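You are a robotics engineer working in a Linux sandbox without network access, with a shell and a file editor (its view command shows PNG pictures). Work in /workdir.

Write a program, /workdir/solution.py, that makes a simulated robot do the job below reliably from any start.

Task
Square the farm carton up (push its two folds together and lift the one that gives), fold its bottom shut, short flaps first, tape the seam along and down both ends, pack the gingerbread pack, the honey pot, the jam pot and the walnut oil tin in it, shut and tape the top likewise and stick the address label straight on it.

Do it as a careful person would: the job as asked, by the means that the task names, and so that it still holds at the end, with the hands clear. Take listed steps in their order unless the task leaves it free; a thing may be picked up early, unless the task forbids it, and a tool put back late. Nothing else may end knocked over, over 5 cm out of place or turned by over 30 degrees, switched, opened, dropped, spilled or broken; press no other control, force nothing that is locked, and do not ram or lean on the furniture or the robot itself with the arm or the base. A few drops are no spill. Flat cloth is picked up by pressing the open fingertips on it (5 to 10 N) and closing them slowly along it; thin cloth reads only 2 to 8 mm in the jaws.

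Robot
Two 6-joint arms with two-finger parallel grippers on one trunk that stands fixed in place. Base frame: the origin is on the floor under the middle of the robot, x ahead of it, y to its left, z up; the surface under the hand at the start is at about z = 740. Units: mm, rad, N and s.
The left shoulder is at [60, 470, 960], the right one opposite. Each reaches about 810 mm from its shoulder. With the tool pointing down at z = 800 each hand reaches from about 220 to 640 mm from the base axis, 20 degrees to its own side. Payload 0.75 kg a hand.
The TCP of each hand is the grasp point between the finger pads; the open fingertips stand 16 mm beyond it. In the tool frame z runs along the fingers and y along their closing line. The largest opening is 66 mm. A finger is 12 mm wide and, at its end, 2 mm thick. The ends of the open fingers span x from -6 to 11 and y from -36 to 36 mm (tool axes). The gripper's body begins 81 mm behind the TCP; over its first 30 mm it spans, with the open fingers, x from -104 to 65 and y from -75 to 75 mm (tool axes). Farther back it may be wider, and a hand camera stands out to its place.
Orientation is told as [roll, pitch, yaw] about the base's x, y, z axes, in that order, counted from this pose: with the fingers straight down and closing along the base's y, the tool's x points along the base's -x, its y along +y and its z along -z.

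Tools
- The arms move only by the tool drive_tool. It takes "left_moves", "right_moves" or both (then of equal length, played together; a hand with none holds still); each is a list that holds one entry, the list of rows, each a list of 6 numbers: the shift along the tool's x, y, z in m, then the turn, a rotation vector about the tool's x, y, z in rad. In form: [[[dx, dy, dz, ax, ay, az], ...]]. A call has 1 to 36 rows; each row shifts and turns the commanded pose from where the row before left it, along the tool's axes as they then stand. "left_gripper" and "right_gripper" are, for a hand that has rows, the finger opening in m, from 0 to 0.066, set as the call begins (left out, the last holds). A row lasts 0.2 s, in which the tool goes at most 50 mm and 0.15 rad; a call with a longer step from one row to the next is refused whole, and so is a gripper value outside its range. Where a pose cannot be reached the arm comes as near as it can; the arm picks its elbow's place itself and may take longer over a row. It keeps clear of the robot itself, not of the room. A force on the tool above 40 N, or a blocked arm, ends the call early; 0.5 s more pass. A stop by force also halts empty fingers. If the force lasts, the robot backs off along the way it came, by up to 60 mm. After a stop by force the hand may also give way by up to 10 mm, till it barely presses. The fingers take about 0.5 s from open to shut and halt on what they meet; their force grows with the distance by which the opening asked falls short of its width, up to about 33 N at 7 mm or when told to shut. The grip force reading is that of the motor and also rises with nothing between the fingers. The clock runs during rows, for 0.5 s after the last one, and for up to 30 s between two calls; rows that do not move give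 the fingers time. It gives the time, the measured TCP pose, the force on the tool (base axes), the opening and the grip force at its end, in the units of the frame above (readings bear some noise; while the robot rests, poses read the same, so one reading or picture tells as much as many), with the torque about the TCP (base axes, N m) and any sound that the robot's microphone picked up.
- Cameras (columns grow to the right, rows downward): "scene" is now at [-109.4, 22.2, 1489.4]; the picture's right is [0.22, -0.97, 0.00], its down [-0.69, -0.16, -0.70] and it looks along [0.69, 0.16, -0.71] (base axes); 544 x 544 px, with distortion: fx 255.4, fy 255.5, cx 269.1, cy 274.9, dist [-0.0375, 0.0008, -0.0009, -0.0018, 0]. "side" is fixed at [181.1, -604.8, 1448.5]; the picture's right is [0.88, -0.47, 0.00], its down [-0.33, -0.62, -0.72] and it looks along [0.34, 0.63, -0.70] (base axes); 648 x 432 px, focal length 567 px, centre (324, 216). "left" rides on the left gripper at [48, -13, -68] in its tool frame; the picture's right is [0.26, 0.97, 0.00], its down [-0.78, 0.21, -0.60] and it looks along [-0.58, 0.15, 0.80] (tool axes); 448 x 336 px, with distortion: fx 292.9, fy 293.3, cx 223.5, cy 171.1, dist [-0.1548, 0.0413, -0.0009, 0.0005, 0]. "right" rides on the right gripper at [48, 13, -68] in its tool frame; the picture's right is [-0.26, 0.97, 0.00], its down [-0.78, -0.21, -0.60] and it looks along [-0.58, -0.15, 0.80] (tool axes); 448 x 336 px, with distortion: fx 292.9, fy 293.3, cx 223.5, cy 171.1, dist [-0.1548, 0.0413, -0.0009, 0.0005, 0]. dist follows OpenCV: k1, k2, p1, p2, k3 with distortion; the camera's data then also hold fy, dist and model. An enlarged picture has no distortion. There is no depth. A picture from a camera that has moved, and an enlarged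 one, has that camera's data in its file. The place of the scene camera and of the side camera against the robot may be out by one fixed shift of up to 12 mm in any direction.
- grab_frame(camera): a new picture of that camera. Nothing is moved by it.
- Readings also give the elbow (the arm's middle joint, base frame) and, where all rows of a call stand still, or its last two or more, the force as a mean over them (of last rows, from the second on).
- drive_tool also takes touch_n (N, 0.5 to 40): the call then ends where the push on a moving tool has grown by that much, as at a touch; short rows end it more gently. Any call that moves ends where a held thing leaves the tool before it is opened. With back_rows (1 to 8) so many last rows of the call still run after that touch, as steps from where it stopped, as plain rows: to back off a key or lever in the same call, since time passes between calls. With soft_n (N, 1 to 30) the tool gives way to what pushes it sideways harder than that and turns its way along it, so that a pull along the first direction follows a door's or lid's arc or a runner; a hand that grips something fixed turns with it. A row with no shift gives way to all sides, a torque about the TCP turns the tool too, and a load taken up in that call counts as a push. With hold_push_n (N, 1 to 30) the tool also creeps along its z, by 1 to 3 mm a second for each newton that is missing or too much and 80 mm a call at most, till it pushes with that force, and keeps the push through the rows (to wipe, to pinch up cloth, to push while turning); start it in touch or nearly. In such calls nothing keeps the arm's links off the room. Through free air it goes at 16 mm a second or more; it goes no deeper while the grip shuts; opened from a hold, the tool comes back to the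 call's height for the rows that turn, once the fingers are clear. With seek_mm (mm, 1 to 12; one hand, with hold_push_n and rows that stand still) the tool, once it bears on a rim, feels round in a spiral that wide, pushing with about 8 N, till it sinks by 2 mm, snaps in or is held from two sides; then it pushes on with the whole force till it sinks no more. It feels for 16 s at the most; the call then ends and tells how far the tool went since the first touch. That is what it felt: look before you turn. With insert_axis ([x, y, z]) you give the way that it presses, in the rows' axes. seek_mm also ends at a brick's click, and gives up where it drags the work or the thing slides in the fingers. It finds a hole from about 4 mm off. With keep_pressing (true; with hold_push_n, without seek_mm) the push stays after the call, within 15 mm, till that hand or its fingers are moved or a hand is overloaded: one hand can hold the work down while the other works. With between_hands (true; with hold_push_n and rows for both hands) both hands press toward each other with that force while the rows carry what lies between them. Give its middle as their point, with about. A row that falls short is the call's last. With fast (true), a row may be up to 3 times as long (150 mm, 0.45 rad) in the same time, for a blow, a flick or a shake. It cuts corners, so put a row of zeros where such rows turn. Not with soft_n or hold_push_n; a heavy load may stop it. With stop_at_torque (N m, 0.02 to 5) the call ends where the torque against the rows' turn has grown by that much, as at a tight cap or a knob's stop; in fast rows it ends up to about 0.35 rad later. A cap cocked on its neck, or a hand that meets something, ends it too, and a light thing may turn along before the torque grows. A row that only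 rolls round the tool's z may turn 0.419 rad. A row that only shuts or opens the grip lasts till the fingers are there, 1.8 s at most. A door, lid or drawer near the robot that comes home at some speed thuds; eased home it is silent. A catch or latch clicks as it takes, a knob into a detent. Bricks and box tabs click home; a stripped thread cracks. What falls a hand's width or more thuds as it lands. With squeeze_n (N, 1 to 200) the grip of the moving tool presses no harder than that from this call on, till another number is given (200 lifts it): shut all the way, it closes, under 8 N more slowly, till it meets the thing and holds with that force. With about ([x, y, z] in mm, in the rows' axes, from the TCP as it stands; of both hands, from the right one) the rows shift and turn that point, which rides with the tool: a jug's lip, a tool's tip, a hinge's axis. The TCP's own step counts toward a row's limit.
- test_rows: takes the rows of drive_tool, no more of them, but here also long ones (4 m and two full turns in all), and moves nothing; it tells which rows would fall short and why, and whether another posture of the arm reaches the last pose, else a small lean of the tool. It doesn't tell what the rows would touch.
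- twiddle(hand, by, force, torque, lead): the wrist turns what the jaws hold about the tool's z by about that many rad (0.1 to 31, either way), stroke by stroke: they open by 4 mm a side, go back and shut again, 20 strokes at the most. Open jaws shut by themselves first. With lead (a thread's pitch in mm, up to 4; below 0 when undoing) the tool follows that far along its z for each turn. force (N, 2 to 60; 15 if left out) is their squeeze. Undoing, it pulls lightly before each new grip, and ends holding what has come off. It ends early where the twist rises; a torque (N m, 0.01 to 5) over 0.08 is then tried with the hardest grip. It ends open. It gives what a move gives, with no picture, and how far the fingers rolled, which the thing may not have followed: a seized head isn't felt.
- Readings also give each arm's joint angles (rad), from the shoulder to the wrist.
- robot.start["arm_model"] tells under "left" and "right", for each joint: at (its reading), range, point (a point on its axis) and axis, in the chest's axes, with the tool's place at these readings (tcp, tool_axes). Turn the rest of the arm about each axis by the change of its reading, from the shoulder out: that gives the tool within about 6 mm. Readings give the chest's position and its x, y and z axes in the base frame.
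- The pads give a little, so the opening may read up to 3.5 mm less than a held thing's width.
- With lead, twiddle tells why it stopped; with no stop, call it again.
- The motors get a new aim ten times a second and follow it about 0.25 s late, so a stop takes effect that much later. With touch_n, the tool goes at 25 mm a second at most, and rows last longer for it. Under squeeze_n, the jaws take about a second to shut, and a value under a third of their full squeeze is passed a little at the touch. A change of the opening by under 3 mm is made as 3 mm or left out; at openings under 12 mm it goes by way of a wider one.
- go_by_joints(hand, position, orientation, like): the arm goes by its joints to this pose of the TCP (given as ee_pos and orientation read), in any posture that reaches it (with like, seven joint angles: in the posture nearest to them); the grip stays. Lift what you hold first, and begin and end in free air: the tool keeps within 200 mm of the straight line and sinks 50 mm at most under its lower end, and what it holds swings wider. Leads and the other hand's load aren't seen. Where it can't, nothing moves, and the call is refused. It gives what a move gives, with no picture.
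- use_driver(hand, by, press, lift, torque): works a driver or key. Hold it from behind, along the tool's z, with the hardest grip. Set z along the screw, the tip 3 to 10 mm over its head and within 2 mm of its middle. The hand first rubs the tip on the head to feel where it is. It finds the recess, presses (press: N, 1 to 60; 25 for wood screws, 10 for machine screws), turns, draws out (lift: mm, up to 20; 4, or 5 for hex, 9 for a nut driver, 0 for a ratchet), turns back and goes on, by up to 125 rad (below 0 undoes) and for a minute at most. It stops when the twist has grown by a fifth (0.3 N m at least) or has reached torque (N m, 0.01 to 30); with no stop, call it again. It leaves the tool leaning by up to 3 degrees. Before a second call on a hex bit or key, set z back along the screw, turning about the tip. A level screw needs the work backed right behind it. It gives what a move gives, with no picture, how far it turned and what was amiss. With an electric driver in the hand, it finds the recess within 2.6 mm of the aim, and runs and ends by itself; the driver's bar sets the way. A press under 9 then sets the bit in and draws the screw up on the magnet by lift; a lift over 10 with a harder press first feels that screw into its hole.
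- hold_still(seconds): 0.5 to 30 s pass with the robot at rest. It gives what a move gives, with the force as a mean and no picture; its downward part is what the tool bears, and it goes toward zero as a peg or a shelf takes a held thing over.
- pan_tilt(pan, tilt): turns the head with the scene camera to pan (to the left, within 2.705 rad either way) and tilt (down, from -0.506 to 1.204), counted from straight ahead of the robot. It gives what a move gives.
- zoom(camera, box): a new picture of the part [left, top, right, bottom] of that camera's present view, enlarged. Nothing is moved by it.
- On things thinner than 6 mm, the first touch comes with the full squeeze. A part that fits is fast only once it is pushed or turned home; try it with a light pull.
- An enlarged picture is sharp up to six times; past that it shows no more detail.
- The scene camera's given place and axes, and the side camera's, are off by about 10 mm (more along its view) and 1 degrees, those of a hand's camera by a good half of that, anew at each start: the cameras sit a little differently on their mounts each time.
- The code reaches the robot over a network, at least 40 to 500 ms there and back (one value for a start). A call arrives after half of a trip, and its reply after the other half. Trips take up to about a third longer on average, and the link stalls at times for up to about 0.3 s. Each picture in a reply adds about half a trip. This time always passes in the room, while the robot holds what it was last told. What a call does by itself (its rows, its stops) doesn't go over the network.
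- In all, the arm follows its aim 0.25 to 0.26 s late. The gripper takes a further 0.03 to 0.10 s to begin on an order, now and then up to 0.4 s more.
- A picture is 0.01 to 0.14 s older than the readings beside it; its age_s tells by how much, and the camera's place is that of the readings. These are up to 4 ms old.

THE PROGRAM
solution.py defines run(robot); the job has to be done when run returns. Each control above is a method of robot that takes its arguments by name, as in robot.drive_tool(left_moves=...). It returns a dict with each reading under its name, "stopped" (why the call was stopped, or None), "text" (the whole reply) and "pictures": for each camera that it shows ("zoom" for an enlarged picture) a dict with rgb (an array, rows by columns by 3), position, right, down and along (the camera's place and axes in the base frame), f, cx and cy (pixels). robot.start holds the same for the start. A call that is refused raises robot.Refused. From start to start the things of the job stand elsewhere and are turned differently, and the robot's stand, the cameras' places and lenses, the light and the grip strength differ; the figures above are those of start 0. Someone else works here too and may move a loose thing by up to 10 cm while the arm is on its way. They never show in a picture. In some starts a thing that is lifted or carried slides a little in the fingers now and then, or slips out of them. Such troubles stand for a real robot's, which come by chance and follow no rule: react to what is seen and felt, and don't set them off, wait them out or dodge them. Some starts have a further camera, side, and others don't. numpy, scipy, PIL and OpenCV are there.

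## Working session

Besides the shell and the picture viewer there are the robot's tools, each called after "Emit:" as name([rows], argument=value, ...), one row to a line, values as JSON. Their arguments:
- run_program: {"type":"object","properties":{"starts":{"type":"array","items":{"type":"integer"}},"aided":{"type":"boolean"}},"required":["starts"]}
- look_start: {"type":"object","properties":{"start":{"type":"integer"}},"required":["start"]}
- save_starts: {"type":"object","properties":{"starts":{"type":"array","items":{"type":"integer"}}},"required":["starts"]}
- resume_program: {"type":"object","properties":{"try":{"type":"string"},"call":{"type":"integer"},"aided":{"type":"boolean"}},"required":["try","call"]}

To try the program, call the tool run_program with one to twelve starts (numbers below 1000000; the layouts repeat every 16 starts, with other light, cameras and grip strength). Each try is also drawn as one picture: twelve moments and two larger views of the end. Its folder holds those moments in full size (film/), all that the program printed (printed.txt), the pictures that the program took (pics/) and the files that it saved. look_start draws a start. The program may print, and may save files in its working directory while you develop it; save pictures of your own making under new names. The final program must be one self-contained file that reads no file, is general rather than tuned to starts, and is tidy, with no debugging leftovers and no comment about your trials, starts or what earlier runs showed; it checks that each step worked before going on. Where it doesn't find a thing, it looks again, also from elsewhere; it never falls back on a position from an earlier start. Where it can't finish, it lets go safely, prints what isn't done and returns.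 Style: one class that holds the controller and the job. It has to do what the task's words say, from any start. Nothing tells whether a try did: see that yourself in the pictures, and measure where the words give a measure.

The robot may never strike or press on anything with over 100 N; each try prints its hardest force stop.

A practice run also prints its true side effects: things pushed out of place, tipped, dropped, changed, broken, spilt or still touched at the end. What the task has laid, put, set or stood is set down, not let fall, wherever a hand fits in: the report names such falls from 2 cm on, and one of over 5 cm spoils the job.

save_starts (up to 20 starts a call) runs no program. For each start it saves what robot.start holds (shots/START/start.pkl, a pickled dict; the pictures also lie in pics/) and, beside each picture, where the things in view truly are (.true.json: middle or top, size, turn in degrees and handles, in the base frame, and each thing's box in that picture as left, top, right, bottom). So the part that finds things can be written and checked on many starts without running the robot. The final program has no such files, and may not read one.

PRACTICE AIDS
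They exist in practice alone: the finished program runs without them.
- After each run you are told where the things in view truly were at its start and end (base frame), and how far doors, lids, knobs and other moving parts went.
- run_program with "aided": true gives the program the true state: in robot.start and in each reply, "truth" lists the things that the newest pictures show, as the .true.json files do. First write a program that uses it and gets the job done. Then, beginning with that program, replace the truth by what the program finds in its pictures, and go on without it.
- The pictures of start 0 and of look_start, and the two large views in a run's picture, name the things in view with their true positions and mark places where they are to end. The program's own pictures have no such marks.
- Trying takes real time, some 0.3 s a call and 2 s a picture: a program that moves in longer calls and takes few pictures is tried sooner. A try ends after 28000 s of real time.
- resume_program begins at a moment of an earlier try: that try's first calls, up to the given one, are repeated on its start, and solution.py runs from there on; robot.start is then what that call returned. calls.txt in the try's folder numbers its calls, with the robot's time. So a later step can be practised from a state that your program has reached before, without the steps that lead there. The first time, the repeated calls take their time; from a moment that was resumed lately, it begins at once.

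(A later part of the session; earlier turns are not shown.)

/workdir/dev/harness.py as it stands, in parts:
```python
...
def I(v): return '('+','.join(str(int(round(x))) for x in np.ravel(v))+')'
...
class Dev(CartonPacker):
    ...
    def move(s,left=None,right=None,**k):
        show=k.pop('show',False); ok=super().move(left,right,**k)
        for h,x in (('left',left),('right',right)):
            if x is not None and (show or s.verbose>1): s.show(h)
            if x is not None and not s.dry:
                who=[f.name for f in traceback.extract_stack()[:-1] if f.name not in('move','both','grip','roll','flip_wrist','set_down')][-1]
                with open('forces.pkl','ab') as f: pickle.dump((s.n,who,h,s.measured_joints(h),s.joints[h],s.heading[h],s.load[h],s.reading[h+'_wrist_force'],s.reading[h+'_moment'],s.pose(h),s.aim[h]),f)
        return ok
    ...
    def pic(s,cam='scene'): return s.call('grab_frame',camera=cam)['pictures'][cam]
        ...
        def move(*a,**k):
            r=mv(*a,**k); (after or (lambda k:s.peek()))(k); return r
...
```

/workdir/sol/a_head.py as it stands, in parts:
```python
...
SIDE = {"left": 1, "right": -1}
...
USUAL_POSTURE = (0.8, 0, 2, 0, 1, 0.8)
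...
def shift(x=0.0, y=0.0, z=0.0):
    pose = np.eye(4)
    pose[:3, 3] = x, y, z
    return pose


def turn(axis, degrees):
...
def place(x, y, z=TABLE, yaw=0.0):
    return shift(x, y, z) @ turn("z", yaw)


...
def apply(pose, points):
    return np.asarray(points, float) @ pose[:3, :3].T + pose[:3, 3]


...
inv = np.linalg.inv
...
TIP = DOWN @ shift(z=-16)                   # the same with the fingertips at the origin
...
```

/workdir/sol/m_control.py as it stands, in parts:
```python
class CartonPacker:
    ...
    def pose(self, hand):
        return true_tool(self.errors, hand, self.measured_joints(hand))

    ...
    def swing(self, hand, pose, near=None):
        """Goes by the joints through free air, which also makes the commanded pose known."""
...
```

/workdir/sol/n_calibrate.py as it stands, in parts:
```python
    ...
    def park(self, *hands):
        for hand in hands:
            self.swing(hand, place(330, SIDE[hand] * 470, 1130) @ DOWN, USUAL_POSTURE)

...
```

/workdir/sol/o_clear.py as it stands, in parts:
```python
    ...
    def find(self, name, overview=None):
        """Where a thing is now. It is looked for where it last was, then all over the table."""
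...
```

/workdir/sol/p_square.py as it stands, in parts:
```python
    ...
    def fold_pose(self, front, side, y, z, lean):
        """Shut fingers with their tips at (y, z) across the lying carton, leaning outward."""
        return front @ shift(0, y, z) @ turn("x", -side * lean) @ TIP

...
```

```bash
cd /workdir; cat sol/a_head.py sol/m_control.py
```

```text
"""Squares up the farm carton, shuts and tapes it, packs it and sticks the label on.

Poses are 4 x 4 matrices in the base frame; lengths are in mm, angles in degrees, joints in rad.
"""
import itertools
from collections import namedtuple
from contextlib import suppress

import cv2
import numpy as np
from scipy.optimize import least_squares, minimize
from scipy.spatial.transform import Rotation

SIDE = {"left": 1, "right": -1}
OTHER = {"left": "right", "right": "left"}
TABLE, HOVER, CARRY, DRAG, LANDING = 740.0, 150.0, 985.0, 6, 275.0

# The arm.
UPPER_ARM, FOREARM, HAND, ELBOW_BEND = 305.9, 300.0, 199.8, 0.196
JOINT_LOW = np.array([-3.054, -1.815, 0.035, -3.054, -1.833, -3.054])
JOINT_HIGH = np.array([3.054, 1.222, 3.107, 3.054, 2.199, 3.054])
JOINT_FRICTION = np.array([5.0, 10.5, 9.0, 6.0, 6.5, 5.0]) / 1000       # rad
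FRICTION_BY_TORQUE = np.array([0, 1.2, 0, 0, 0, 0]) / 1000              # rad per N m
SAG_BY_OWN_WEIGHT = np.array([0, 3.2, 1.7, 0, 0, 0]) / 1000             # rad per N m
SAG_BY_LOAD = np.array([0, 5.0, 1.5, 23.0, 9.0, 60.0]) / 1000           # rad per N m

# How far the readings may be off: for each arm its six joints (degrees), its foot's place (mm) and tilt,
# then the scene camera's place and aim. The waist is off together with the forearm's roll.
ERROR_SPREAD = np.diag([0.25, 0.4, 0.4, 4, 1.2, 2.5, 3.5, 3.5, 1, 0.35, 0.35] * 2 + [10, 10, 15, 0.8, 0.8, 0.8])
ERROR_SPREAD[[0, 11], [3, 14]] = -1.28
ARM_ERRORS, CAMERA_ERRORS = {"left": slice(0, 11), "right": slice(11, 22)}, slice(22, 28)

# Poses (x, y, z, lean, pitch, yaw) in which a hand shows its fingertips to the scene camera.
SHOWING = ((250, 150, 870, 30, 20, 0), (430, -60, 870, 60, 0, -50), (250, 150, 870, 60, -20, -50),
           (250, 150, 1100, 60, -20, -50), (250, -60, 870, 60, -20, -50), (250, 40, 1100, 30, 0, -50),
           (250, 260, 870, 0, 20, -50), (430, 260, 1100, 60, 20, -50), (250, -60, 1100, 30, 45, 0),
           (340, 260, 870, -30, 45, -50))
USUAL_POSTURE = (0.8, 0, 2, 0, 1, 0.8)

# The carton: half length and half width between the creases, wall height, flap length.
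LONG, WIDE, WALL, FLAP = 110.0, 80.0, 111.0, 80.0

# The lying tape gun: its grasp and its nose from the roller, and its weight (kg) with its place in the tool frame.
GUN_GRASP, GUN_NOSE, GUN_LOAD = (-196, 33, 0), (12, 0, -29), (0.45, (-55, 10, 45))


class Failed(Exception):
    """A step of the job could not be done."""


class Stopped(Failed):
    """A move ended early, by force or because a held thing slipped."""


def shift(x=0.0, y=0.0, z=0.0):
    pose = np.eye(4)
    pose[:3, 3] = x, y, z
    return pose


def turn(axis, degrees):
    i, j = {"x": (1, 2), "y": (2, 0), "z": (0, 1)}[axis]
    pose = np.eye(4)
    pose[i, i] = pose[j, j] = np.cos(np.radians(degrees))
    pose[j, i] = np.sin(np.radians(degrees))
    pose[i, j] = -pose[j, i]
    return pose


def place(x, y, z=TABLE, yaw=0.0):
    return shift(x, y, z) @ turn("z", yaw)


def at_height(pose, z):
    return shift(z=z - pose[2, 3]) @ pose


def yaw_of(pose):
    return np.degrees(np.arctan2(pose[1, 0], pose[0, 0]))


def wrap(degrees, period=360.0):
    return (degrees + period / 2) % period - period / 2


def sin(degrees):
    return np.sin(np.radians(degrees))


def cos(degrees):
    return np.cos(np.radians(degrees))


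def apply(pose, points):
    return np.asarray(points, float) @ pose[:3, :3].T + pose[:3, 3]


def rotation_vector(pose):
    return Rotation.from_matrix(pose[:3, :3]).as_rotvec()


def blend(a, b, share):
    """The pose that lies by this share of the way from a to b."""
    pose = shift(*(a[:3, 3] + share * (b[:3, 3] - a[:3, 3])))
    pose[:3, :3] = a[:3, :3] @ Rotation.from_rotvec(share * rotation_vector(inv(a) @ b)).as_matrix()
    return pose


inv = np.linalg.inv
DOWN = np.diag([-1.0, 1.0, -1.0, 1.0])      # fingers down, closing along y, TCP at the origin
TIP = DOWN @ shift(z=-16)                   # the same with the fingertips at the origin
GUN_ROLLER = shift(141, -50, 29)            # from the middle of the lying gun

# The things to pack, in their order: the hand, the size, the squeeze (N), the hand's pitch and the place on the
# carton's floor. The hand is too wide to reach the far end upright, so the pack is set there on its near edge.
FLOOR, TAPE_SPOT, BOX_SPOT = 8.0, place(345, -60, TABLE, -12), place(348, 6, TABLE, -10)
GOODS = {
    "gingerbread pack": ("left", (120, 48, 42), 5, 0, shift(40, -3) @ turn("y", -20) @ shift(24) @ turn("z", 90)),
    "honey pot": ("right", (52, 52, 58), 200, 8, shift(2, 30) @ turn("z", -90)),
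    "jam pot": ("right", (52, 52, 58), 200, -4, shift(2, -30) @ turn("z", -90)),
    "walnut oil tin": ("left", (48, 30, 69), 200, 25, shift(-64)),
}


def arm_frames(hand, joints):
    """The frames after each of the six joints, and the tool pose."""
    a = np.degrees(joints) * [-SIDE[hand], 1, 1, -SIDE[hand], 1, -SIDE[hand]]
    links = (shift(60, 470 * SIDE[hand], 960), shift(),
             shift(UPPER_ARM * np.sin(ELBOW_BEND), 0, UPPER_ARM * np.cos(ELBOW_BEND)),
             shift(z=FOREARM), shift(), shift())
    frames = [np.eye(4)]
    for link, axis, angle in zip(links, "zyyzyz", a):
        frames.append(frames[-1] @ link @ turn(axis, angle))
    return np.array(frames[1:]), frames[-1] @ shift(z=HAND)


def solve_arm(hand, pose, near, margin=0.04):
    """The joint angles for a tool pose that lie nearest to `near`, or None."""
    mirror = -SIDE[hand]
    wrist = pose[:3, 3] - HAND * pose[:3, 2] - (60, 470 * SIDE[hand], 960)
    cosine = (wrist @ wrist - UPPER_ARM ** 2 - FOREARM ** 2) / (2 * UPPER_ARM * FOREARM)
    if abs(cosine) > 0.985:
        return None
    bend = np.arccos(cosine)
    lean = (np.arctan2(np.hypot(*wrist[:2]), wrist[2])
            - np.arctan2(FOREARM * np.sin(bend), UPPER_ARM + FOREARM * np.cos(bend)))
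    swing = np.arctan2(wrist[1], wrist[0])
    rest = (turn("z", np.degrees(swing)) @ turn("y", np.degrees(lean + bend))).T @ pose
    found = [np.array([mirror * swing, lean - ELBOW_BEND, bend + ELBOW_BEND,
                       mirror * np.arctan2(s * rest[1, 2], s * rest[0, 2]),
                       s * np.arccos(np.clip(rest[2, 2], -1, 1)),
                       mirror * np.arctan2(s * rest[2, 1], -s * rest[2, 0])]) for s in (1, -1)]
    found = [q for q in found if np.all(q > JOINT_LOW + margin) and np.all(q < JOINT_HIGH - margin)]
    return min(found, key=lambda q: np.abs(q - near).sum(), default=None)


def arm_errors(errors, hand):
    """The offsets of the joints, and how the whole arm is displaced."""
    errors, shoulder = errors[ARM_ERRORS[hand]], shift(60, 470 * SIDE[hand], 960)
    tilt = shoulder @ turn("x", errors[9]) @ turn("y", errors[10]) @ shift(*-shoulder[:3, 3])
    return np.radians(errors[:6]), shift(*errors[6:9]) @ tilt


def true_tool(errors, hand, joints):
    """The tool pose at these joint readings."""
    offsets, foot = arm_errors(errors, hand)
    return foot @ arm_frames(hand, joints + offsets)[1]


def true_view(errors, picture):
    """A picture of the scene camera with the pose that it was truly taken from."""
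    moved, turned = np.split(errors[CAMERA_ERRORS], 2)
    pose = shift(*(picture["position"] + moved))
    axes = np.column_stack([picture["right"], picture["down"], picture["along"]])
    pose[:3, :3] = cv2.Rodrigues(np.radians(turned))[0] @ axes
    return dict(picture, pose=pose)


def weight_torques(hand, joints, load):
    """The joint torques from the arm's own weight and from a load (kg, place in the tool frame)."""
    frames, tool = arm_frames(hand, joints)
    points = frames[:, :3, 3]
    axes = np.array([frame[:3, i] * (-SIDE[hand] if i == 2 else 1)
                     for frame, i in zip(frames, (2, 1, 1, 2, 1, 2))])

    def torques(mass, centre, carriers):
        torque = np.sum(axes * np.cross(centre - points, (0, 0, -9.81e-3 * mass)), axis=1)
        return torque * (np.arange(6) < carriers)

    own = (torques(0.79, 0.3 * points[1] + 0.7 * points[2], 2)
           + torques(0.73, 0.38 * points[2] + 0.62 * points[3], 3)
           + torques(0.85, apply(tool, (-10, 0, -105)), 6))
    return own, torques(load[0], apply(tool, load[1]), 6)


NO_LOAD = (0.0, (0, 0, 0))


class CartonPacker:
    """The controller of both arms and the job."""

    def __init__(self, robot):
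        self.robot = robot
        self.reading = dict(robot.start)
        self.heard = []
        self.errors = np.zeros(len(ERROR_SPREAD))
        self.grey = np.ones(3, np.float32)
        self.things = {"platform": place(0, 0)}
        self.load = {hand: NO_LOAD for hand in SIDE}
        self.aim, self.sent, self.joints, self.heading = {}, {}, {}, {}
        self.take_measured()

    # ---------------------------------------------------------------- moving

    def call(self, control, **arguments):
        reply = getattr(self.robot, control)(**arguments)
        self.reading.update(reply)
        self.heard += [line for line in reply["text"].splitlines() if line.startswith("heard")]
        return reply

    def pose(self, hand):
        return true_tool(self.errors, hand, self.measured_joints(hand))

    def measured_joints(self, hand):
        return np.delete(self.reading[hand + "_joint angles"], 2)

    def width(self, hand):
        return self.reading[hand + "_width"]

    def solve(self, hand, pose, near=None, margin=0.04):
        """The joint readings at which the tool truly has this pose, or None."""
        offsets, foot = arm_errors(self.errors, hand)
        joints = solve_arm(hand, inv(foot) @ pose, offsets + (self.joints[hand] if near is None else near), margin)
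        return None if joints is None else joints - offsets

    def command_for(self, hand, joints, heading):
        """The pose to command so that the soft joints, moving in `heading`, come to `joints`."""
        own, carried = weight_torques(hand, joints, self.load[hand])
        friction = JOINT_FRICTION + FRICTION_BY_TORQUE * np.abs(own + carried)
        sag = SAG_BY_OWN_WEIGHT * own + SAG_BY_LOAD * carried
        return arm_frames(hand, np.clip(joints + heading * friction - sag, JOINT_LOW, JOINT_HIGH))[1]

    def swing(self, hand, pose, near=None):
        """Goes by the joints through free air, which also makes the commanded pose known."""
        joints = self.solve(hand, pose, near)
        if joints is None:
            raise Failed(f"the {hand} hand can't reach a pose")
        heading = np.clip((joints - self.joints[hand]) / 0.05, -1, 1)
        sent = self.command_for(hand, joints, heading)
        reply = self.call("go_by_joints", hand=hand, position=sent[:3, 3].tolist(),
                          orientation=Rotation.from_matrix((sent @ DOWN)[:3, :3]).as_euler("xyz").tolist(),
                          like=np.insert(joints, 2, 0).tolist())
        self.aim[hand], self.sent[hand], self.joints[hand], self.heading[hand] = pose, sent, joints, heading
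        if reply["stopped"]:
            self.take_measured()
            raise Stopped(f"the {hand} hand met something on its way")

    def flip_wrist(self, hand, point, pose, near):
        """Goes through the straight wrist to its other posture, keeping `point` (tool frame) on its way."""
        first, last = self.joints[hand], self.solve(hand, pose, near)
        if last is None:
            raise Failed(f"the {hand} hand can't reach a pose")
        start, end = apply(self.aim[hand], point), apply(pose, point)
        path = []
        for share in np.linspace(0, 1, 21)[1:]:
            joints, goal = first + share * (last - first), start + share * (end - start)
            joints[:3] = least_squares(
                lambda arm: apply(true_tool(self.errors, hand, np.r_[arm, joints[3:]]), point) - goal, joints[:3]).x
            path.append(true_tool(self.errors, hand, joints))
        return self.move(**{hand: path}, step=45)

    def take_measured(self):
        for hand in SIDE:
            self.joints[hand], self.heading[hand] = self.measured_joints(hand), np.zeros(6)
            self.aim[hand], self.sent[hand] = self.pose(hand), arm_frames(hand, self.joints[hand])[1]

    def sample(self, paths, step):
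        """Cuts the hands' paths, which are played together, into the poses of single rows."""
        count = max(len(path) for path in paths.values())
        poses = {hand: [self.aim[hand]] for hand in paths}
        for i in range(count):
            legs = {hand: (poses[hand][-1], path[min(i, len(path) - 1)]) for hand, path in paths.items()}
            rows = max(max(np.linalg.norm(b[:3, 3] - a[:3, 3]) / step,
                           np.linalg.norm(rotation_vector(inv(a) @ b)) / np.clip(step / 120, 0, max(0.1, step / 350)))
                       for a, b in legs.values())
            rows = max(1, int(np.ceil(rows - 0.01)))
            for hand, (a, b) in legs.items():
                poses[hand] += [blend(a, b, (k + 1) / rows) for k in range(rows)]
        return {hand: samples[1:] for hand, samples in poses.items()}

    def plan_rows(self, hand, poses):
        """For each pose the state that the hand is in once it is there."""
        joints, heading, states = self.joints[hand], self.heading[hand], []
        for pose in poses:
            after = self.solve(hand, pose, joints)
            if after is None or np.abs(after - joints).max() > 1.2:
                raise Failed(f"the {hand} hand can't reach {pose[:3, 3].round()}")
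            heading = np.clip(heading + (after - joints) / 0.004, -1, 1)
            joints = after
            states.append((pose, self.command_for(hand, joints, heading), joints, heading))
        return states

    def move(self, left=None, right=None, step=30.0, grip=None, wait=0, may_stop=False, **options):
        """Moves through a pose or a list of poses, `step` mm a row. False if it was stopped."""
        paths = {hand: path if isinstance(path, list) else [path]
                 for hand, path in (("left", left), ("right", right)) if path is not None}
        states = {hand: self.plan_rows(hand, poses + poses[-1:] * wait)
                  for hand, poses in self.sample(paths, step).items()}
        rows = {hand: [] for hand in paths}
        for now in zip(*states.values()):
            legs = [(self.sent[hand], state[1]) for hand, state in zip(paths, now)]
            parts = 1 + int(max(max(np.linalg.norm(b[:3, 3] - a[:3, 3]) / 49,
                                    np.linalg.norm(rotation_vector(inv(a) @ b)) / 0.147) for a, b in legs))
            for hand, state, (a, b) in zip(paths, now, legs):
                for k in range(parts):
                    change = inv(blend(a, b, k / parts)) @ blend(a, b, (k + 1) / parts)
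                    rows[hand].append([*(change[:3, 3] / 1000).tolist(), *rotation_vector(change).tolist()])
                self.aim[hand], self.sent[hand], self.joints[hand], self.heading[hand] = state
        options.update({hand + "_gripper": opening / 1000 for hand, opening in (grip or {}).items()})
        for first in range(0, len(next(iter(rows.values()))), 36):
            reply = self.call("drive_tool", **options,
                              **{hand + "_moves": [rows[hand][first:first + 36]] for hand in paths})
            if reply["stopped"] or any("out of reach" in key for key in reply):
                self.take_measured()
                if may_stop:
                    return False
                raise Stopped(reply["stopped"] or "a pose was out of reach")
        return True

    def both(self, poses_of, **options):
        """Moves both hands; `poses_of` gives a hand's path from its side, +1 or -1."""
        return self.move(poses_of(1), poses_of(-1), **options)

    def grip(self, wait=3, **openings):
        return self.move(**{hand: self.aim[hand] for hand in openings}, grip=openings, wait=wait)
```

```bash
cd /workdir; cat sol/p_square.py
```

```text
    # ---------------------------------------------------------------- squaring up

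    def fold_pose(self, front, side, y, z, lean):
        """Shut fingers with their tips at (y, z) across the lying carton, leaning outward."""
        return front @ shift(0, y, z) @ turn("x", -side * lean) @ TIP

    def pry_open(self, front):
        """Pushes the two folds together and lifts the right one a little."""
        def left(y, z):
            return self.fold_pose(front, 1, y, z, 35)

        def right(y, z):
            return self.fold_pose(front, -1, y, z, 30)

        self.swing("left", left(122, 130), USUAL_POSTURE)
        self.swing("right", right(-288, 130), USUAL_POSTURE)
        self.move(left(122, 22), right(-288, 22), grip={"left": 0, "right": 0}, step=25)
        self.move(left(122, -4), right(-284, 6.5), step=6, wait=1)
        self.move(right=right(-262, 6.5), step=5)
        self.move(right=right(-238, 6.5), step=3, wait=2)
        self.move(right=[right(-236, 21), right(-232, 41)], step=4, wait=2)

    def overfold(self, front):
        """Raises the right fold till the carton is square, then folds it past square and back."""
        def right(angle, inward):
            radius = 2 * WIDE - inward
            return self.fold_pose(front, -1, -LONG - radius * cos(angle), 3 + radius * sin(angle), 25)

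        def left(angle):
            return self.fold_pose(front, 1, 221 * cos(angle) - LONG, 6 + 221 * sin(angle), min(60, 35 + 0.8 * angle))

        self.move(right=[right(*at) for at in ((22, 15), (32, 10), (45, 6), (55, 4), (65, 2), (75, 0), (84, 0))], step=8)
        self.move(left=[left(angle) for angle in range(4, 48, 6)], step=7, wait=1)
        self.move(left=[left(angle) for angle in range(40, 9, -6)], step=7)
        self.move(left=shift(y=2, z=-38) @ self.aim["left"], right=shift(y=22) @ self.aim["right"], step=5)
        self.move(right=[shift(y=-4, z=8) @ self.aim["right"], shift(y=-30, z=60) @ self.aim["right"]], step=5)
        self.move(left=[shift(y=10, z=12) @ self.aim["left"], shift(y=20, z=70) @ self.aim["left"],
                        shift(y=70, z=200) @ self.aim["left"]], step=20)

    def stand_up(self, before, middle, half, corner, spot, height, pitch=52.0):
        """Pinches the two upright flaps of the lying carton, `half` from `middle`, and stands it at `spot`.

        The hands come in by way of `before`. The far lower edge lies `corner` behind and below the pinch.
        The wrists can't turn the whole way; the table rights the carton in the fingers as it is set down.
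        """
        def pinch(pose, side, back=0.0):
            return pose @ shift(y=side * half) @ turn("y", -pitch) @ DOWN @ shift(z=-back)

        for hand, side in SIDE.items():
            self.swing(hand, shift(z=110) @ pinch(before, side, 70), (0.9, -0.5, 2.3, 0, 0.6, 0.9))
        self.both(lambda s: pinch(before, s, 70), grip={"left": 66, "right": 66}, step=25)
        self.both(lambda s: pinch(middle, s), step=14)
        self.grip(left=0, right=0)
        most, edge, way = pitch + 22, place(LANDING, spot[1, 3], TABLE - 7), []
        landed = edge @ turn("y", most) @ shift(-corner[0], 0, corner[1]) @ turn("y", -most)
        for angle in np.linspace(0, most, 8):
            height_over = corner[0] * sin(angle) + corner[1] * cos(angle) + 20 - angle / 7
            way.append(at_height(blend(middle, landed, angle / most), TABLE + height_over) @ turn("y", angle))
        self.both(lambda s: [pinch(pose, s) for pose in way], step=14)
        way = [edge @ turn("y", angle) @ shift(-corner[0], 0, corner[1]) @ turn("y", held - angle)
               for angle, held in np.linspace((most, most), (93, pitch), 5)]
        self.both(lambda s: [pinch(pose, s) for pose in way], step=7)
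        way = [shift(z=18) @ way[-1]] + [spot @ shift(z=corner[0] + z) @ turn("y", pitch) for z in (12, 4, -3)]
        self.both(lambda s: [pinch(pose, s) for pose in way], step=12)
        self.grip(left=50, right=50)
        self.both(lambda s: spot @ shift(5, s * half, height + 44) @ turn("y", 10) @ DOWN, step=15)

    def stand_bottom_up(self):
        """Stands the squared tube on its top flaps."""
        front, angle = self.carton.pose, self.carton.corner
        up, spot = 92 / sin(angle), place(326, 0)
        middle = front @ shift(-119, -up * cos(angle), 95)
        self.stand_up(middle @ shift(y=-(125 - up) * cos(angle)), middle, LONG, (255, up + 2), spot @ shift(up - WIDE),
                      2 * FLAP + WALL, 44)
        self.park(*SIDE)
        self.see_carton(posture="bottom up", pose=spot @ turn("z", -90), corner=88)

    def square_up(self):
        flat, along = self.make_room()
        self.pry_open(flat @ shift(along, 81))
        self.overfold(flat @ shift(along, 81))
        self.park(*SIDE)
        self.carton = Carton("on its side", flat @ shift(y=81), 72, OPEN, 0)
        self.see_carton()

    # ---------------------------------------------------------------- the bottom

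    def short_flap_tip(self, rim, side, x, pitch, y, z, lean):
        """Shut fingers at a short flap; `rim` lies in the middle of the opening, the seam along its y."""
        return rim @ shift(x, side * y, z) @ turn("y", pitch) @ turn("x", -side * lean) @ TIP

    def crease_short_flap(self, rim, hand):
        """Folds one short flap in while the other hand holds the near long flap.

        The open tube shears at a light push, so the push acts close to the held wall. The long
        flap is held leaning outward, or the short one would catch on its edge.
        """
        side, holder = SIDE[hand], OTHER[hand]

        def hold(z):
            return rim @ shift(-WIDE - 2, -side * 62) @ turn("y", -9) @ shift(z=z) @ turn("z", -side * 90) @ DOWN

        def tips(*path):
            return [self.short_flap_tip(rim, side, -61 + max(0, -at[1]), 17, *at) for at in path]

        self.move(**{holder: hold(135), hand: tips((150, 125, 40))}, grip={holder: 50, hand: 0})
        self.move(**{holder: hold(58), hand: tips((140, 68, 40))}, step=15)
        self.grip(**{holder: 0})
        self.move(**{hand: tips((114, 68, 40), (90, 66, 38), (70, 55, 35), (56, 40, 32), (47, 23, 28), (44, 2, 26),
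                                (46, -14, 24), (50, -26, 22))}, step=9, wait=1)
        self.move(**{hand: tips((46, 10, 26), (60, 58, 30), (130, 125, 30))}, step=14)
        self.grip(**{holder: 50})
        self.move(**{holder: hold(135)}, step=20)

    def lock_short_flaps(self, rim, far):
        """Folds both short flaps past level, and the far long flap, now at `far`, over them.

        A long flap jams on short flaps that have sprung back, so the right hand keeps both down
        with its open fingers meanwhile. Afterwards the long flap keeps them down by itself.
        """
        def left(y, z):
            return self.short_flap_tip(rim, 1, 10, -8, y, z, 40)

        def right(y, z, lean, opening=44, x=10):
            """The outer fingertip is at (y, z)."""
            return self.short_flap_tip(rim, -1, x, -8, y, z, lean) @ shift(y=opening / 2 + 2)

        def corner(angle, back=0.0):
            return (rim @ shift(WIDE + 1, 0, 3) @ turn("y", -angle) @ shift(0, LONG - 6, 60)
                    @ turn("x", -72) @ turn("z", 90) @ DOWN @ shift(z=-back))

        self.move(left(130, 125), right(120, 125, 30), grip={"left": 0, "right": 44})
        self.move([left(90, 62), left(70, 28), left(64, 0), left(66, -17)],
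                  [right(85, 62, 24), right(62, 30, 18), right(54, 0, 12), right(52, -32, 0)], step=9)
        self.move(right=right(30, -32, 0, x=-4), step=8)
        self.move(right=right(35, -32, 0, 66, -4), grip={"right": 66}, wait=2)
        self.move(left=[left(75, 10), left(170, 110)], step=15)
        self.move(left=corner(far, 70), grip={"left": 56})
        self.move(left=corner(far), step=14)
        self.grip(left=0)
        self.move(left=[corner(angle) for angle in np.linspace(far, 48, 12)], step=9)
        self.move(right=right(2, -28, 0, 0, -10), grip={"right": 0}, wait=1)
        self.move(right=[right(2, 20, 8, 0, -12), right(15, 95, 25, 0, -8), right(160, 130, 25, 0)], step=14)
        self.move(left=[corner(angle) for angle in range(54, 83, 7)], step=9, wait=2)
        self.move(left=[corner(angle) for angle in range(73, 44, -7)], step=12)
        self.grip(left=30)
        self.move(left=corner(45, 70), step=14)

    def turn_by_flap(self, box, spot):
        """Carries the standing carton by its near long flap, so that the seam runs away from the robot."""
        def hold(pose, z):
            return pose @ shift(20, -WIDE - 2, z) @ turn("y", 16) @ DOWN

        self.move(right=hold(box, 305), grip={"right": 50})
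        self.move(right=hold(box, 243), step=15)
        self.grip(right=0)
        self.move(right=[hold(blend(box, spot, k / 10), 258) for k in range(11)] + [hold(spot, 243)], step=14)

    def flap_pose(self, top, side, x, angle, radius, gap=0.0, lean=38.0, pitch=0.0):
        """Shut fingers outside a long flap that is folded in by `angle`. Flatter, they would dig into the card."""
        y = WIDE - radius * sin(angle) + gap * cos(angle)
        return (top @ shift(x, side * y, radius * cos(angle) + gap * sin(angle)) @ turn("y", pitch)
                @ turn("x", -side * lean) @ TIP)

    def shut_long_flaps(self, top):
        """Shuts the left flap while the right hand still has the right one, then that one too."""
        def tips(side, *path):
            return [self.flap_pose(top, side, -60 - 20 * side, *at, pitch=5 - 15 * side) for at in path]

        self.move(left=tips(1, (30, 110, 60)), grip={"left": 0})
        self.move(left=tips(1, (35, 58, 20)), step=20)
        self.move(left=tips(1, (50, 56, 4), (70, 54, 2), (90, 52, 0), (90, 52, -14)), step=9)
        self.grip(right=50)
        self.move(right=shift(z=75) @ self.aim["right"], step=20)
        self.move(right=tips(-1, (0, 115, 45)), grip={"right": 0})
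        self.move(right=tips(-1, (0, 58, 30)), step=20)
        self.move(right=tips(-1, (0, 58, 8), (20, 58, 8), (40, 58, 6), (55, 55, 4), (70, 50, 2), (90, 44, -7)), step=9)
        self.hold_seam(top)

    def seam_pose(self, top, z, opening=56, lean=0.0, pitch=28.0):
        """The left hand's outer fingertip on the left flap; upright and open, the other one is on the right flap."""
        return (top @ shift(-80, 28, z) @ turn("y", -pitch) @ turn("x", -lean) @ TIP @ shift(y=-opening / 2))

    def hold_seam(self, top):
        """The left hand rights itself and opens, so that it keeps both long flaps down; the right hand leaves."""
        self.move(left=self.seam_pose(top, -4, 0, 22, 20), step=9)
        for opening in (19, 38, 56):
            self.move(left=self.seam_pose(top, -4, opening, 22, 20), grip={"left": opening})
        self.move(left=[self.seam_pose(top, -4), self.seam_pose(top, -8)], step=9)
        self.move(right=[shift(z=30) @ self.aim["right"], shift(y=-100, z=100) @ self.aim["right"]])

    def shut_bottom(self):
        """Shuts the bottom of the standing tube; the left hand then keeps it shut."""
        def rim():
            return self.carton.pose @ turn("z", 90) @ shift(z=188)

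        for hand, flaps in (("right", (0, 0, 60, 0)), ("left", (0, 0, 57, 57))):
            for each, side in SIDE.items():
                self.swing(each, place(300, side * 200, 1100) @ DOWN, USUAL_POSTURE)
            self.crease_short_flap(rim(), hand)
            self.park(*SIDE)
            self.see_carton(flaps=flaps)
        for each, side in SIDE.items():
            self.swing(each, place(300, side * 200, 1100) @ DOWN, USUAL_POSTURE)
        self.lock_short_flaps(rim(), 0)
        self.swing("left", place(300, 260, 1100) @ DOWN)
        self.turn_by_flap(self.see_carton(flaps=(39, 0, 85, 85), corner=89), TAPE_SPOT)
        self.shut_long_flaps(self.see_carton(pose=TAPE_SPOT) @ shift(z=192))
        self.see_carton(flaps=SHUT)
```

View /workdir/runs/095_start1/film.png

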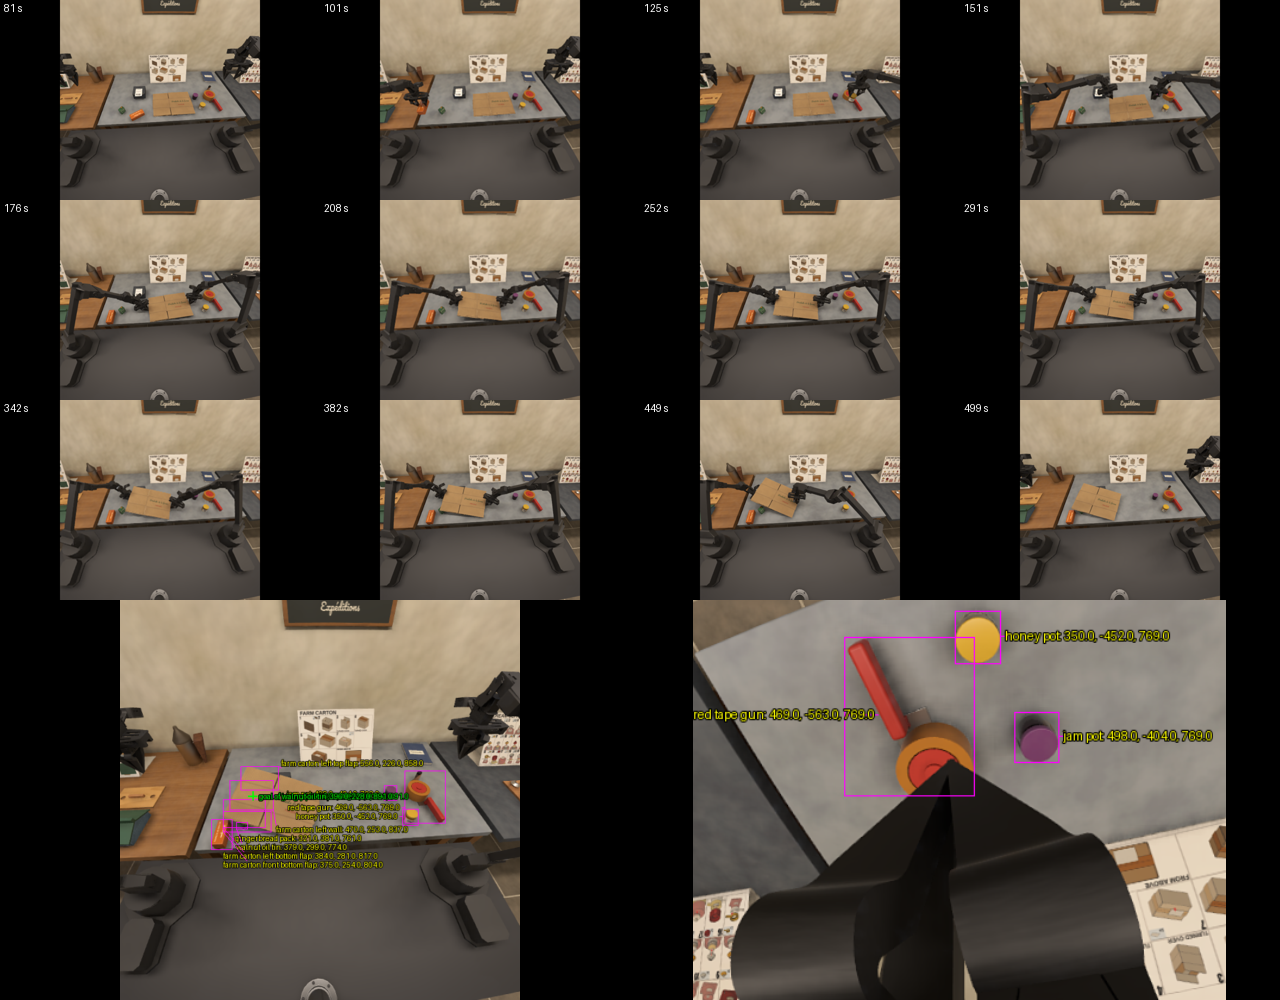

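```bash
cd /workdir
sed -n 1,200p dev/harness.py | head -120; cat dev/b
```

```text
# ===== dev harness =====
import pickle, sys, traceback
np.set_printoptions(precision=2,suppress=True,linewidth=200)
def I(v): return '('+','.join(str(int(round(x))) for x in np.ravel(v))+')'
def P(p): return I([*p[:2,3],yaw_of(p)])
class Dev(CartonPacker):
    use_truth=True; verbose=1
    def __init__(s,robot,src=None,mark=None):
        s.dry=robot.__class__.__name__=='Fake'
        if src:
            s.marks=pickle.load(open(f'/workdir/runs/{src}/marks.pkl','rb')); n,state=s.marks[mark]
            s.marks={k:v for k,v in s.marks.items() if v[0]<=n}; dry=s.dry
            s.__dict__.update(pickle.loads(state)); s.robot=robot; s.dry=dry; s.carton=s.carton and Carton(*s.carton); pickle.dump(s.marks,open('marks.pkl','wb'))
        else:
            s.n=0; s.seen={}; s.truth={}; s.marks={}; s.off=np.zeros(2)
            super().__init__(robot); s.note(robot.start)
        s.snaps=0; s.w={'left':66,'right':66}
        if s.dry and not src: s.things=pickle.load(open('/workdir/dev/lay.pkl','rb'))[robot.number%16]; s.things['flat carton']=place(400,-100)
    def note(s,r):
        t=r.get('truth')
        if t:
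            t=t['things'] if isinstance(t,dict) and 'things' in t else t
            if isinstance(t,dict): t=[x for v in t.values() for x in (v['things'] if isinstance(v,dict) else v)]
            s.seen={x['name']:x for x in t}; s.truth.update(s.seen)
    def call(s,control,**k):
        n=len(s.heard); r=super().call(control,**k); s.n+=1; s.note(r)
        who='/'.join(f.name for f in traceback.extract_stack()[:-1] if f.name not in('move','both','grip','roll','swing','call','<lambda>','<module>') and 'solution' in f.filename)[-40:]
        if r.get('stopped'): print(f'  #{s.n} {who} STOPPED',r['stopped'][8:90])
        for key in r:
            if control=='drive_tool' and not key.startswith(('left','right','stops so','chest','head','time','stopped','text','pictures','truth','dry','heard')): print(f'  #{s.n}',key[:40],str(r[key])[:110])
        if len(s.heard)>n: s.sounds=getattr(s,'sounds',[])+[f'{s.n}:'+','.join(h[7:] for h in s.heard[n:]).replace('rip','r').replace(', ','')]
        return r
    def move(s,left=None,right=None,**k):
        show=k.pop('show',False); ok=super().move(left,right,**k)
        for h,x in (('left',left),('right',right)):
            if x is not None and (show or s.verbose>1): s.show(h)
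            if x is not None and not s.dry:
                who=[f.name for f in traceback.extract_stack()[:-1] if f.name not in('move','both','grip','roll','flip_wrist','set_down')][-1]
                with open('forces.pkl','ab') as f: pickle.dump((s.n,who,h,s.measured_joints(h),s.joints[h],s.heading[h],s.load[h],s.reading[h+'_wrist_force'],s.reading[h+'_moment'],s.pose(h),s.aim[h]),f)
        return ok
    def show(s,h):
        p,a=s.pose(h),s.aim[h]
        print(f"#{s.n} {h[0]} p{I(p[:3,3])} e{I(p[:3,3]-a[:3,3])} r{I(np.degrees(rotation_vector(p@inv(a))))} F{I(s.reading[h+'_wrist_force'])} w{s.width(h)}")
    def mark(s,name):
        st={k:v for k,v in s.__dict__.items() if k not in('robot','marks') and not callable(v)}; st['reading']={k:v for k,v in s.reading.items() if k!='pictures'}
        st['carton']=st.get('carton') and tuple(st['carton']); st['sounds']=[]; s.marks[name]=(s.n,pickle.dumps(st)); pickle.dump(s.marks,open('marks.pkl','wb'))
        print(f"== {name} {s.n}",*(s.sounds if hasattr(s,'sounds') else ())); s.sounds=[]
    # dry-run stand-ins
    def measured_joints(s,h): return s.joints[h] if s.dry and h in s.joints else super().measured_joints(h)
    def width(s,h): return s.w[h] if s.dry else super().width(h)
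    def pick(s,name,choose):
        def chosen(pose):
            h=choose(pose); s.w[GOODS[name][0]]=GOODS[name][1][int(abs(h[1,1])>0.7)]; return h
        return super().pick(name,chosen)
    def look(s,c,r):
        if s.dry: return {'pose':shift(-109,0,1490)@turn('z',-90)@turn('x',-141),'f':340.,'cx':272.,'cy':272.,'rgb':np.ones((544,544,3),np.float32)}
        return super().look(c,r)
    def look_closely(s,name,pose): return (s.things[name],1) if s.dry else super().look_closely(name,pose)
    def drag(s,way):
        super().drag(way)
        if s.dry: s.things['flat carton']=way[-1]
    def begin(s):
        if s.dry: return s.park(*SIDE)
        s.aim_head(); s.calibrate(); s.survey(); s.pic()
        k=[k for k in GOODS if k in s.truth]
        if k: s.off=np.median([s.things[n][:2,3]-s.truth[n]['centre'][:2] for n in k],0)
        s.mark('cal')
    def pic(s,cam='scene'): return s.call('grab_frame',camera=cam)['pictures'][cam]
    def state(s):
        return ' '.join(f"{''.join(w[0] for w in k.split()[2:4])}={t['now']:.0f}" for k,t in sorted(s.seen.items()) if 'now' in t)
    def peek(s,tag=''):
        s.pic(); t=s.seen.get('farm carton'); print('   ',tag,s.state(),t and (I(t['centre']),t['yaw'],t['tilt']))
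    def zoomat(s,P,mag=4,cam='scene'):
        pic=s.pic(cam); H,W=pic['rgb'].shape[:2]; d=np.array(P)-pic['position']; z=d@pic['along']
        w,h=W/mag/2,H/mag/2; u=np.clip(pic['cx']+pic['f']*(d@pic['right'])/z,w,W-w); v=np.clip(pic['cy']+pic['f']*(d@pic['down'])/z,h,H-h)
        return s.call('zoom',camera=cam,box=[int(u-w),int(v-h),int(u+w),int(v+h)])['pictures']['zoom']
    def centre(s,k): return np.array(s.seen[k]['centre'],float)+(*s.off,0)
    def evidence(s,p,*colours):
        e=super().evidence(p,*colours); s.last=(dict(p,rgb=p['rgb'].astype(np.float16),tint=None),e.astype(np.float16)); return e
    def snap(s,tag,extra):
        p,e=s.last; s.last=None; del p['tint']
        pickle.dump((tag,p,s.seen,s.off,extra,{h:(s.pose(h),s.width(h)) for h in SIDE},s.things,e),open(f'snap_{s.n:03d}_{tag}.pkl','wb'))
    def see_carton(s,**k):
        want=s.carton._replace(**k)
        if s.dry: s.carton=want; return want.pose
        try: return super().see_carton(**k)
        finally:
            c=s.carton; s.snap('carton',(tuple(want),tuple(c))); t=s.seen.get('farm carton')
            e=t and I(min((apply(c.pose,(0,y,0))[:2]-s.centre('farm carton')[:2] for y in ((0,) if c.posture=='on its side' else (-82,82))),key=np.linalg.norm))
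            if s.verbose or c.match<0.98: print('  ',s.n,c.posture[-6:],P(c.pose),round(c.corner),I(c.flaps),'%.3f'%c.match,e or '',s.state() if s.verbose>1 else '')
    def see_gun(s):
        if s.dry: return
        g=s.gun_grip
        try: super().see_gun()
        finally:
            s.snap('gun',(g,s.gun_grip)); G=s.pose('right')@inv(s.gun_grip); t=s.seen.get('red tape gun')
            print('    gun',I(s.gun_grip[:3,3]),I(np.degrees(rotation_vector(s.gun_grip@inv(g)))),t and I(apply(G,(-141,50,0))-s.centre('red tape gun')))
    def trace(s,fn,*a,after=None,**k):
        mv=s.move; v=s.verbose; s.verbose=2
        def move(*a,**k):
            r=mv(*a,**k); (after or (lambda k:s.peek()))(k); return r
        s.move=move
        try: return fn(*a,**k)
        finally: del s.move; s.verbose=v
    def goods(s,box=None):
        s.pic(); box=np.eye(4) if box is None else box
        print('    ',*[f"{k[:3]}{I(apply(inv(box),s.centre(k)))}y{t['yaw']:.0f}t{t['tilt']}" for k,t in s.seen.items() if k in GOODS])
    def steps(s,first=None,last=None):
        S=dict(cal=s.begin,squared=s.square_up,standing=s.stand_bottom_up,shut=s.shut_bottom,taped=s.tape,over=s.turn_over,packed=s.pack_all,topshut=s.close_top,taped2=s.tape,label=s.stick_label)
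        K=list(S)
        for k in K[K.index(first)+1 if first else 0:K.index(last)+1 if last else None]:
            try: S[k]()
            except Failed as e:
                if s.dry: raise
                print('FAILED',k,*getattr(s,'sounds',()),str(e)[:100],[f.name for f in traceback.extract_tb(e.__traceback__)][1:]); [s.show(h) for h in SIDE]; s.peek(); s.look((350,-20,850),260)
                if 'side' in s.robot.start.get('pictures',{}): s.pic('side')
                return
            if k!='cal': s.mark(k)
#!/bin/bash
# build solution.py = sol parts + harness + experiment from stdin (or -r: the last one), then dry-run
if [ "$2" != "-r" ]; then cat > /workdir/tmp/exp.py; fi
cat /workdir/sol/[a-y]_*.py /workdir/dev/harness.py /workdir/tmp/exp.py > /workdir/solution.py; python3 /workdir/dev/dry2.py $1
```

```bash
cd /workdir; dev/b 1 <<'E'
def run(robot):
    d=Dev(robot,'094_start1','room')
    if d.dry: d.things['flat carton']=place(400,-100)
    def trial(roll,ll,lean,z,lz=-4):
        front=d.find('flat carton')@shift(d.along,81)
        L=lambda y,z: front@shift(0,y,z)@turn('x',-ll)@turn('z',roll)@TIP
        R=lambda y,z,l=lean: d.fold_pose(front,-1,y,z,l)
        tip=lambda h: apply(inv(front)@d.pose(h),(0,0,16))
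        F=lambda: -d.reading['right_wrist_force'][1]
        lw=lambda: (d.pic(),[t['now'] if 'back' not in k else 180-t['now'] for k,t in d.seen.items() if k.endswith('wall')][:1])[1]
        ly=119 if roll else 115
        d.swing('left',L(122,100),USUAL_POSTURE); d.swing('right',R(-288,100),USUAL_POSTURE)
        d.move(L(ly,22),R(-282,22),grip={'left':0,'right':0},step=25)
        d.move(L(ly,lz),R(-282,-4),step=5,wait=1); z0=tip('right')[2]; zl=tip('left')[2]
        c=z0+z
        for y in (-282,-278,-274,-270,-266):
            d.move(right=R(y,c),step=4); c+=np.clip(z0+z-tip('right')[2],-2,2)*0.8
        d.move(right=R(-260,c),step=3,wait=1); a=tip('right')-(0,0,z0); f=F()
        d.move(right=R(-256,c+20),step=4,wait=1); span=tip('left')[1]-tip('right')[1]; log=[(F(),span)]
        for y in range(-252,-215,4):
            d.move(right=R(y,c+20),step=4,wait=1); log.append((F(),tip('left')[1]-tip('right')[1]))
            if F()>30 or log[-1][1]<span-8: break
        print((roll,ll,lean,z),'contact',a[1:],I(f),'L',(tip('left')-(0,0,zl))[1:],'R',tip('right')[1:],'wall',lw(),' '.join('%d/%.0f'%x for x in log))
        d.move(right=[R(-262,c+15),R(-268,c+6),R(-284,c+4)],step=5)
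        d.move(L(124,60),R(-288,60),step=15); d.park(*SIDE)
    for a in ((90,17,14,8),(-90,17,14,8),(0,20,14,8),(0,35,14,8),(90,17,14,5),(90,17,14,11),(0,20,30,7),(90,17,30,7)):
        try: trial(*a)
        except Stopped as e: print(a,e); d.move(shift(z=80)@d.aim['left'],shift(z=80)@d.aim['right']); d.park(*SIDE)
E
```

```text
dry ok
resume 094_start1 102
```

Emit:
resume_program(try="094_start1", call=102, aided=true)

```text
start 1: the program ran to its end; ended at 447 s after 177 calls; force stops 0; side effects: none; picture: runs/096_start1/film.png
truly, at the start (base frame, mm): farm carton middle [450.0, -90.0, 742.0], turned -90.0 degrees; gingerbread pack middle [327.0, 157.0, 761.0], turned 119.0 degrees; farm carton inside top [400.0, -90.0, 823.0], turned -90.0 degrees; honey pot middle [379.0, -433.0, 769.0], turned -105.0 degrees; jam pot middle [498.0, -404.0, 769.0], turned 65.0 degrees; walnut oil tin middle [377.0, 294.0, 774.0], turned -36.0 degrees; address label middle [548.0, 150.0, 815.0], turned -90.0 degrees; farm carton left bottom flap middle [358.0, -60.0, 748.0], turned to 0.0 degrees (shut 90.0, open 0.0); farm carton left wall middle [450.0, -60.0, 748.0], turned to 2.0 degrees (shut 90.0, open 0.0); farm carton front bottom flap middle [354.0, -90.0, 742.0], turned to 0.0 degrees (shut 90.0, open 0.0); farm carton left top flap middle [542.0, -60.0, 748.0], turned to 0.0 degrees (shut 90.0, open 0.0); label feeder middle [581.0, 150.0, 777.0], turned -90.0 degrees; farm carton back bottom flap middle [354.0, -250.0, 751.0], turned to 0.0 degrees (shut 90.0, open 0.0); farm carton back wall middle [450.0, -250.0, 751.0], turned to 178.0 degrees (shut 90.0, open 0.0); farm carton right wall middle [450.0, -280.0, 745.0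], turned to 2.0 degrees (shut 90.0, open 0.0); farm carton back top flap middle [546.0, -250.0, 751.0], turned to 0.0 degrees (shut 90.0, open 0.0)
truly, at the end (base frame, mm): farm carton middle [374.0, -103.0, 742.0], turned -82.0 degrees; gingerbread pack middle [321.0, 381.0, 761.0], turned -179.0 degrees; farm carton inside top [325.0, -109.0, 824.0], turned -82.0 degrees; honey pot middle [350.0, -452.0, 769.0], turned -104.0 degrees; jam pot middle [498.0, -404.0, 769.0], turned 65.0 degrees; walnut oil tin middle [377.0, 294.0, 774.0], turned -36.0 degrees; address label middle [548.0, 150.0, 815.0], turned -90.0 degrees; red tape gun middle [469.0, -563.0, 769.0], turned 5.0 degrees; farm carton right bottom flap middle [309.0, -303.0, 744.0], turned to -0.0 degrees (shut 90.0, open 0.0); farm carton back bottom flap middle [301.0, -274.0, 751.0], turned to 0.4 degrees (shut 90.0, open 0.0); farm carton right wall middle [400.0, -291.0, 745.0], turned to 2.0 degrees (shut 90.0, open 0.0); farm carton back wall middle [396.0, -261.0, 751.0], turned to 178.0 degrees (shut 90.0, open 0.0)
truly, parts that move: farm carton left bottom flap turns from 90 (shut) to 0 (open) degrees: 0 at the start, 0 to 0.1 on the way, 0 at the end; farm carton left wall turns from 90 (shut) to 0 (open) degrees: 2 at the start, 2 to 8.4 on the way, 2 at the end; farm carton front bottom flap turns from 90 (shut) to 0 (open) degrees: 0 at the start, 0 to 0.3 on the way, 0.3 at the end; farm carton left top flap turns from 90 (shut) to 0 (open) degrees: 0 at the start, 0 to 0.2 on the way, 0.1 at the end; farm carton back bottom flap turns from 90 (shut) to 0 (open) degrees: 0 at the start, 0 to 0.4 on the way, 0.4 at the end; farm carton back wall turns from 90 (shut) to 0 (open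) degrees: 178 at the start, 171.6 to 178 on the way, 178 at the end; farm carton right wall turns from 90 (shut) to 0 (open) degrees: 2 at the start, 2 to 8.4 on the way, 2 at the end; farm carton back top flap turns from 90 (shut) to 0 (open) degrees: 0 at the start, 0 to 0.1 on the way, 0.1 at the end
(90, 17, 14, 8) contact [-270.69    8.31] (16) L [122.11  -0.11] R [-266.06   23.15] wall [7.6] 13/389 17/389 22/388 25/387 28/388 31/388
(-90, 17, 14, 8) contact [-265.43    6.68] (10) L [122.7    1.08] R [-259.89   22.8 ] wall [7.4] 8/382 13/383 18/383 21/381 24/381 27/382 29/382 32/383
(0, 20, 14, 8) contact [-269.85    8.28] (14) L [117.78  -0.5 ] R [-263.36   23.25] wall [7.7] 13/382 17/382 20/381 24/381 26/381 29/381 32/381
(0, 35, 14, 8) contact [-269.68    6.4 ] (13) L [116.51   0.19] R [-263.97   23.27] wall [2.0] 12/381 17/381 20/381 25/380 27/381 29/380 31/380
(90, 17, 14, 5) contact [-271.55    5.29] (19) L [124.29  -0.09] R [-264.85   18.03] wall [6.6] 15/390 20/390 22/389 26/389 29/390 31/389
(90, 17, 14, 11) contact [-259.9     9.98] (4) L [118.73   0.52] R [-247.03   32.52] wall [2.0] 1/375 1/371 3/366
(0, 20, 30, 7) contact [-269.3     6.28] (14) L [114.63   0.56] R [-266.09   21.42] wall [7.4] 12/381 18/381 21/380 27/381 28/381 31/381
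(90, 17, 30, 7) contact [-271.05    5.89] (13) L [123.54  -0.15] R [-265.99   19.11] wall [2.0] 13/389 18/389 21/389 24/389 29/389 32/390
```

```bash
cd /workdir; dev/b 1 <<'E'
def run(robot):
    d=Dev(robot,'094_start1','room')
    if d.dry: d.things['flat carton']=place(400,-100)
    def trial(ll,lean,z,lz=-4):
        front=d.find('flat carton')@shift(d.along,81)
        L=lambda y,z: d.fold_pose(front,1,y,z,ll)
        R=lambda y,z,l=lean: d.fold_pose(front,-1,y,z,l)
        tip=lambda h: apply(inv(front)@d.pose(h),(0,0,16))
        F=lambda: -d.reading['right_wrist_force'][1]
        lw=lambda: (d.pic(),[t['now'] if 'back' not in k else 180-t['now'] for k,t in d.seen.items() if k.endswith('wall')]+[0])[1][0]
        ly=114
        d.swing('left',L(122,100),USUAL_POSTURE); d.swing('right',R(-288,100),USUAL_POSTURE)
        d.move(L(ly,22),R(-282,22),grip={'left':0,'right':0},step=25)
        d.move(L(ly,lz),R(-282,-4),step=5,wait=1); z0=tip('right')[2]; zl=tip('left')[2]
        c=z0+z
        for y in (-282,-278,-274,-270,-266):
            d.move(right=R(y,c),step=4); c+=np.clip(z0+z-tip('right')[2],-2,2)*0.8
        d.move(right=R(-260,c),step=3,wait=1); a=tip('right')-(0,0,z0); f=F()
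        log=[]
        for y in range(-256,-215,7):
            d.move(right=R(y,c+20),step=4,wait=1); log.append((F(),lw()))
            if F()>27 or log[-1][1]>4: break
        print((ll,lean,z),'contact',a[1:],I(f),'L',(tip('left')-(0,0,zl))[1:],'R',tip('right')[1:],' '.join('%d/%.0f'%x for x in log))
        d.move(right=[R(-262,c+15),R(-268,c+6),R(-284,c+4)],step=5)
        d.move(L(124,60),R(-288,60),step=15); d.park(*SIDE)
    for a in ((20,14,3),(20,14,5.5),(20,14,8),(20,14,10),(10,14,3),(10,14,5.5),(10,14,8),(10,5,3),(10,5,5.5),(10,5,8),(20,5,5.5),(2,5,5.5),(2,-3,5.5)):
        try: trial(*a)
        except Stopped as e: print(a,e); d.move(shift(z=80)@d.aim['left'],shift(z=80)@d.aim['right']); d.park(*SIDE)
E
```

```text
dry ok
resume 094_start1 102
```

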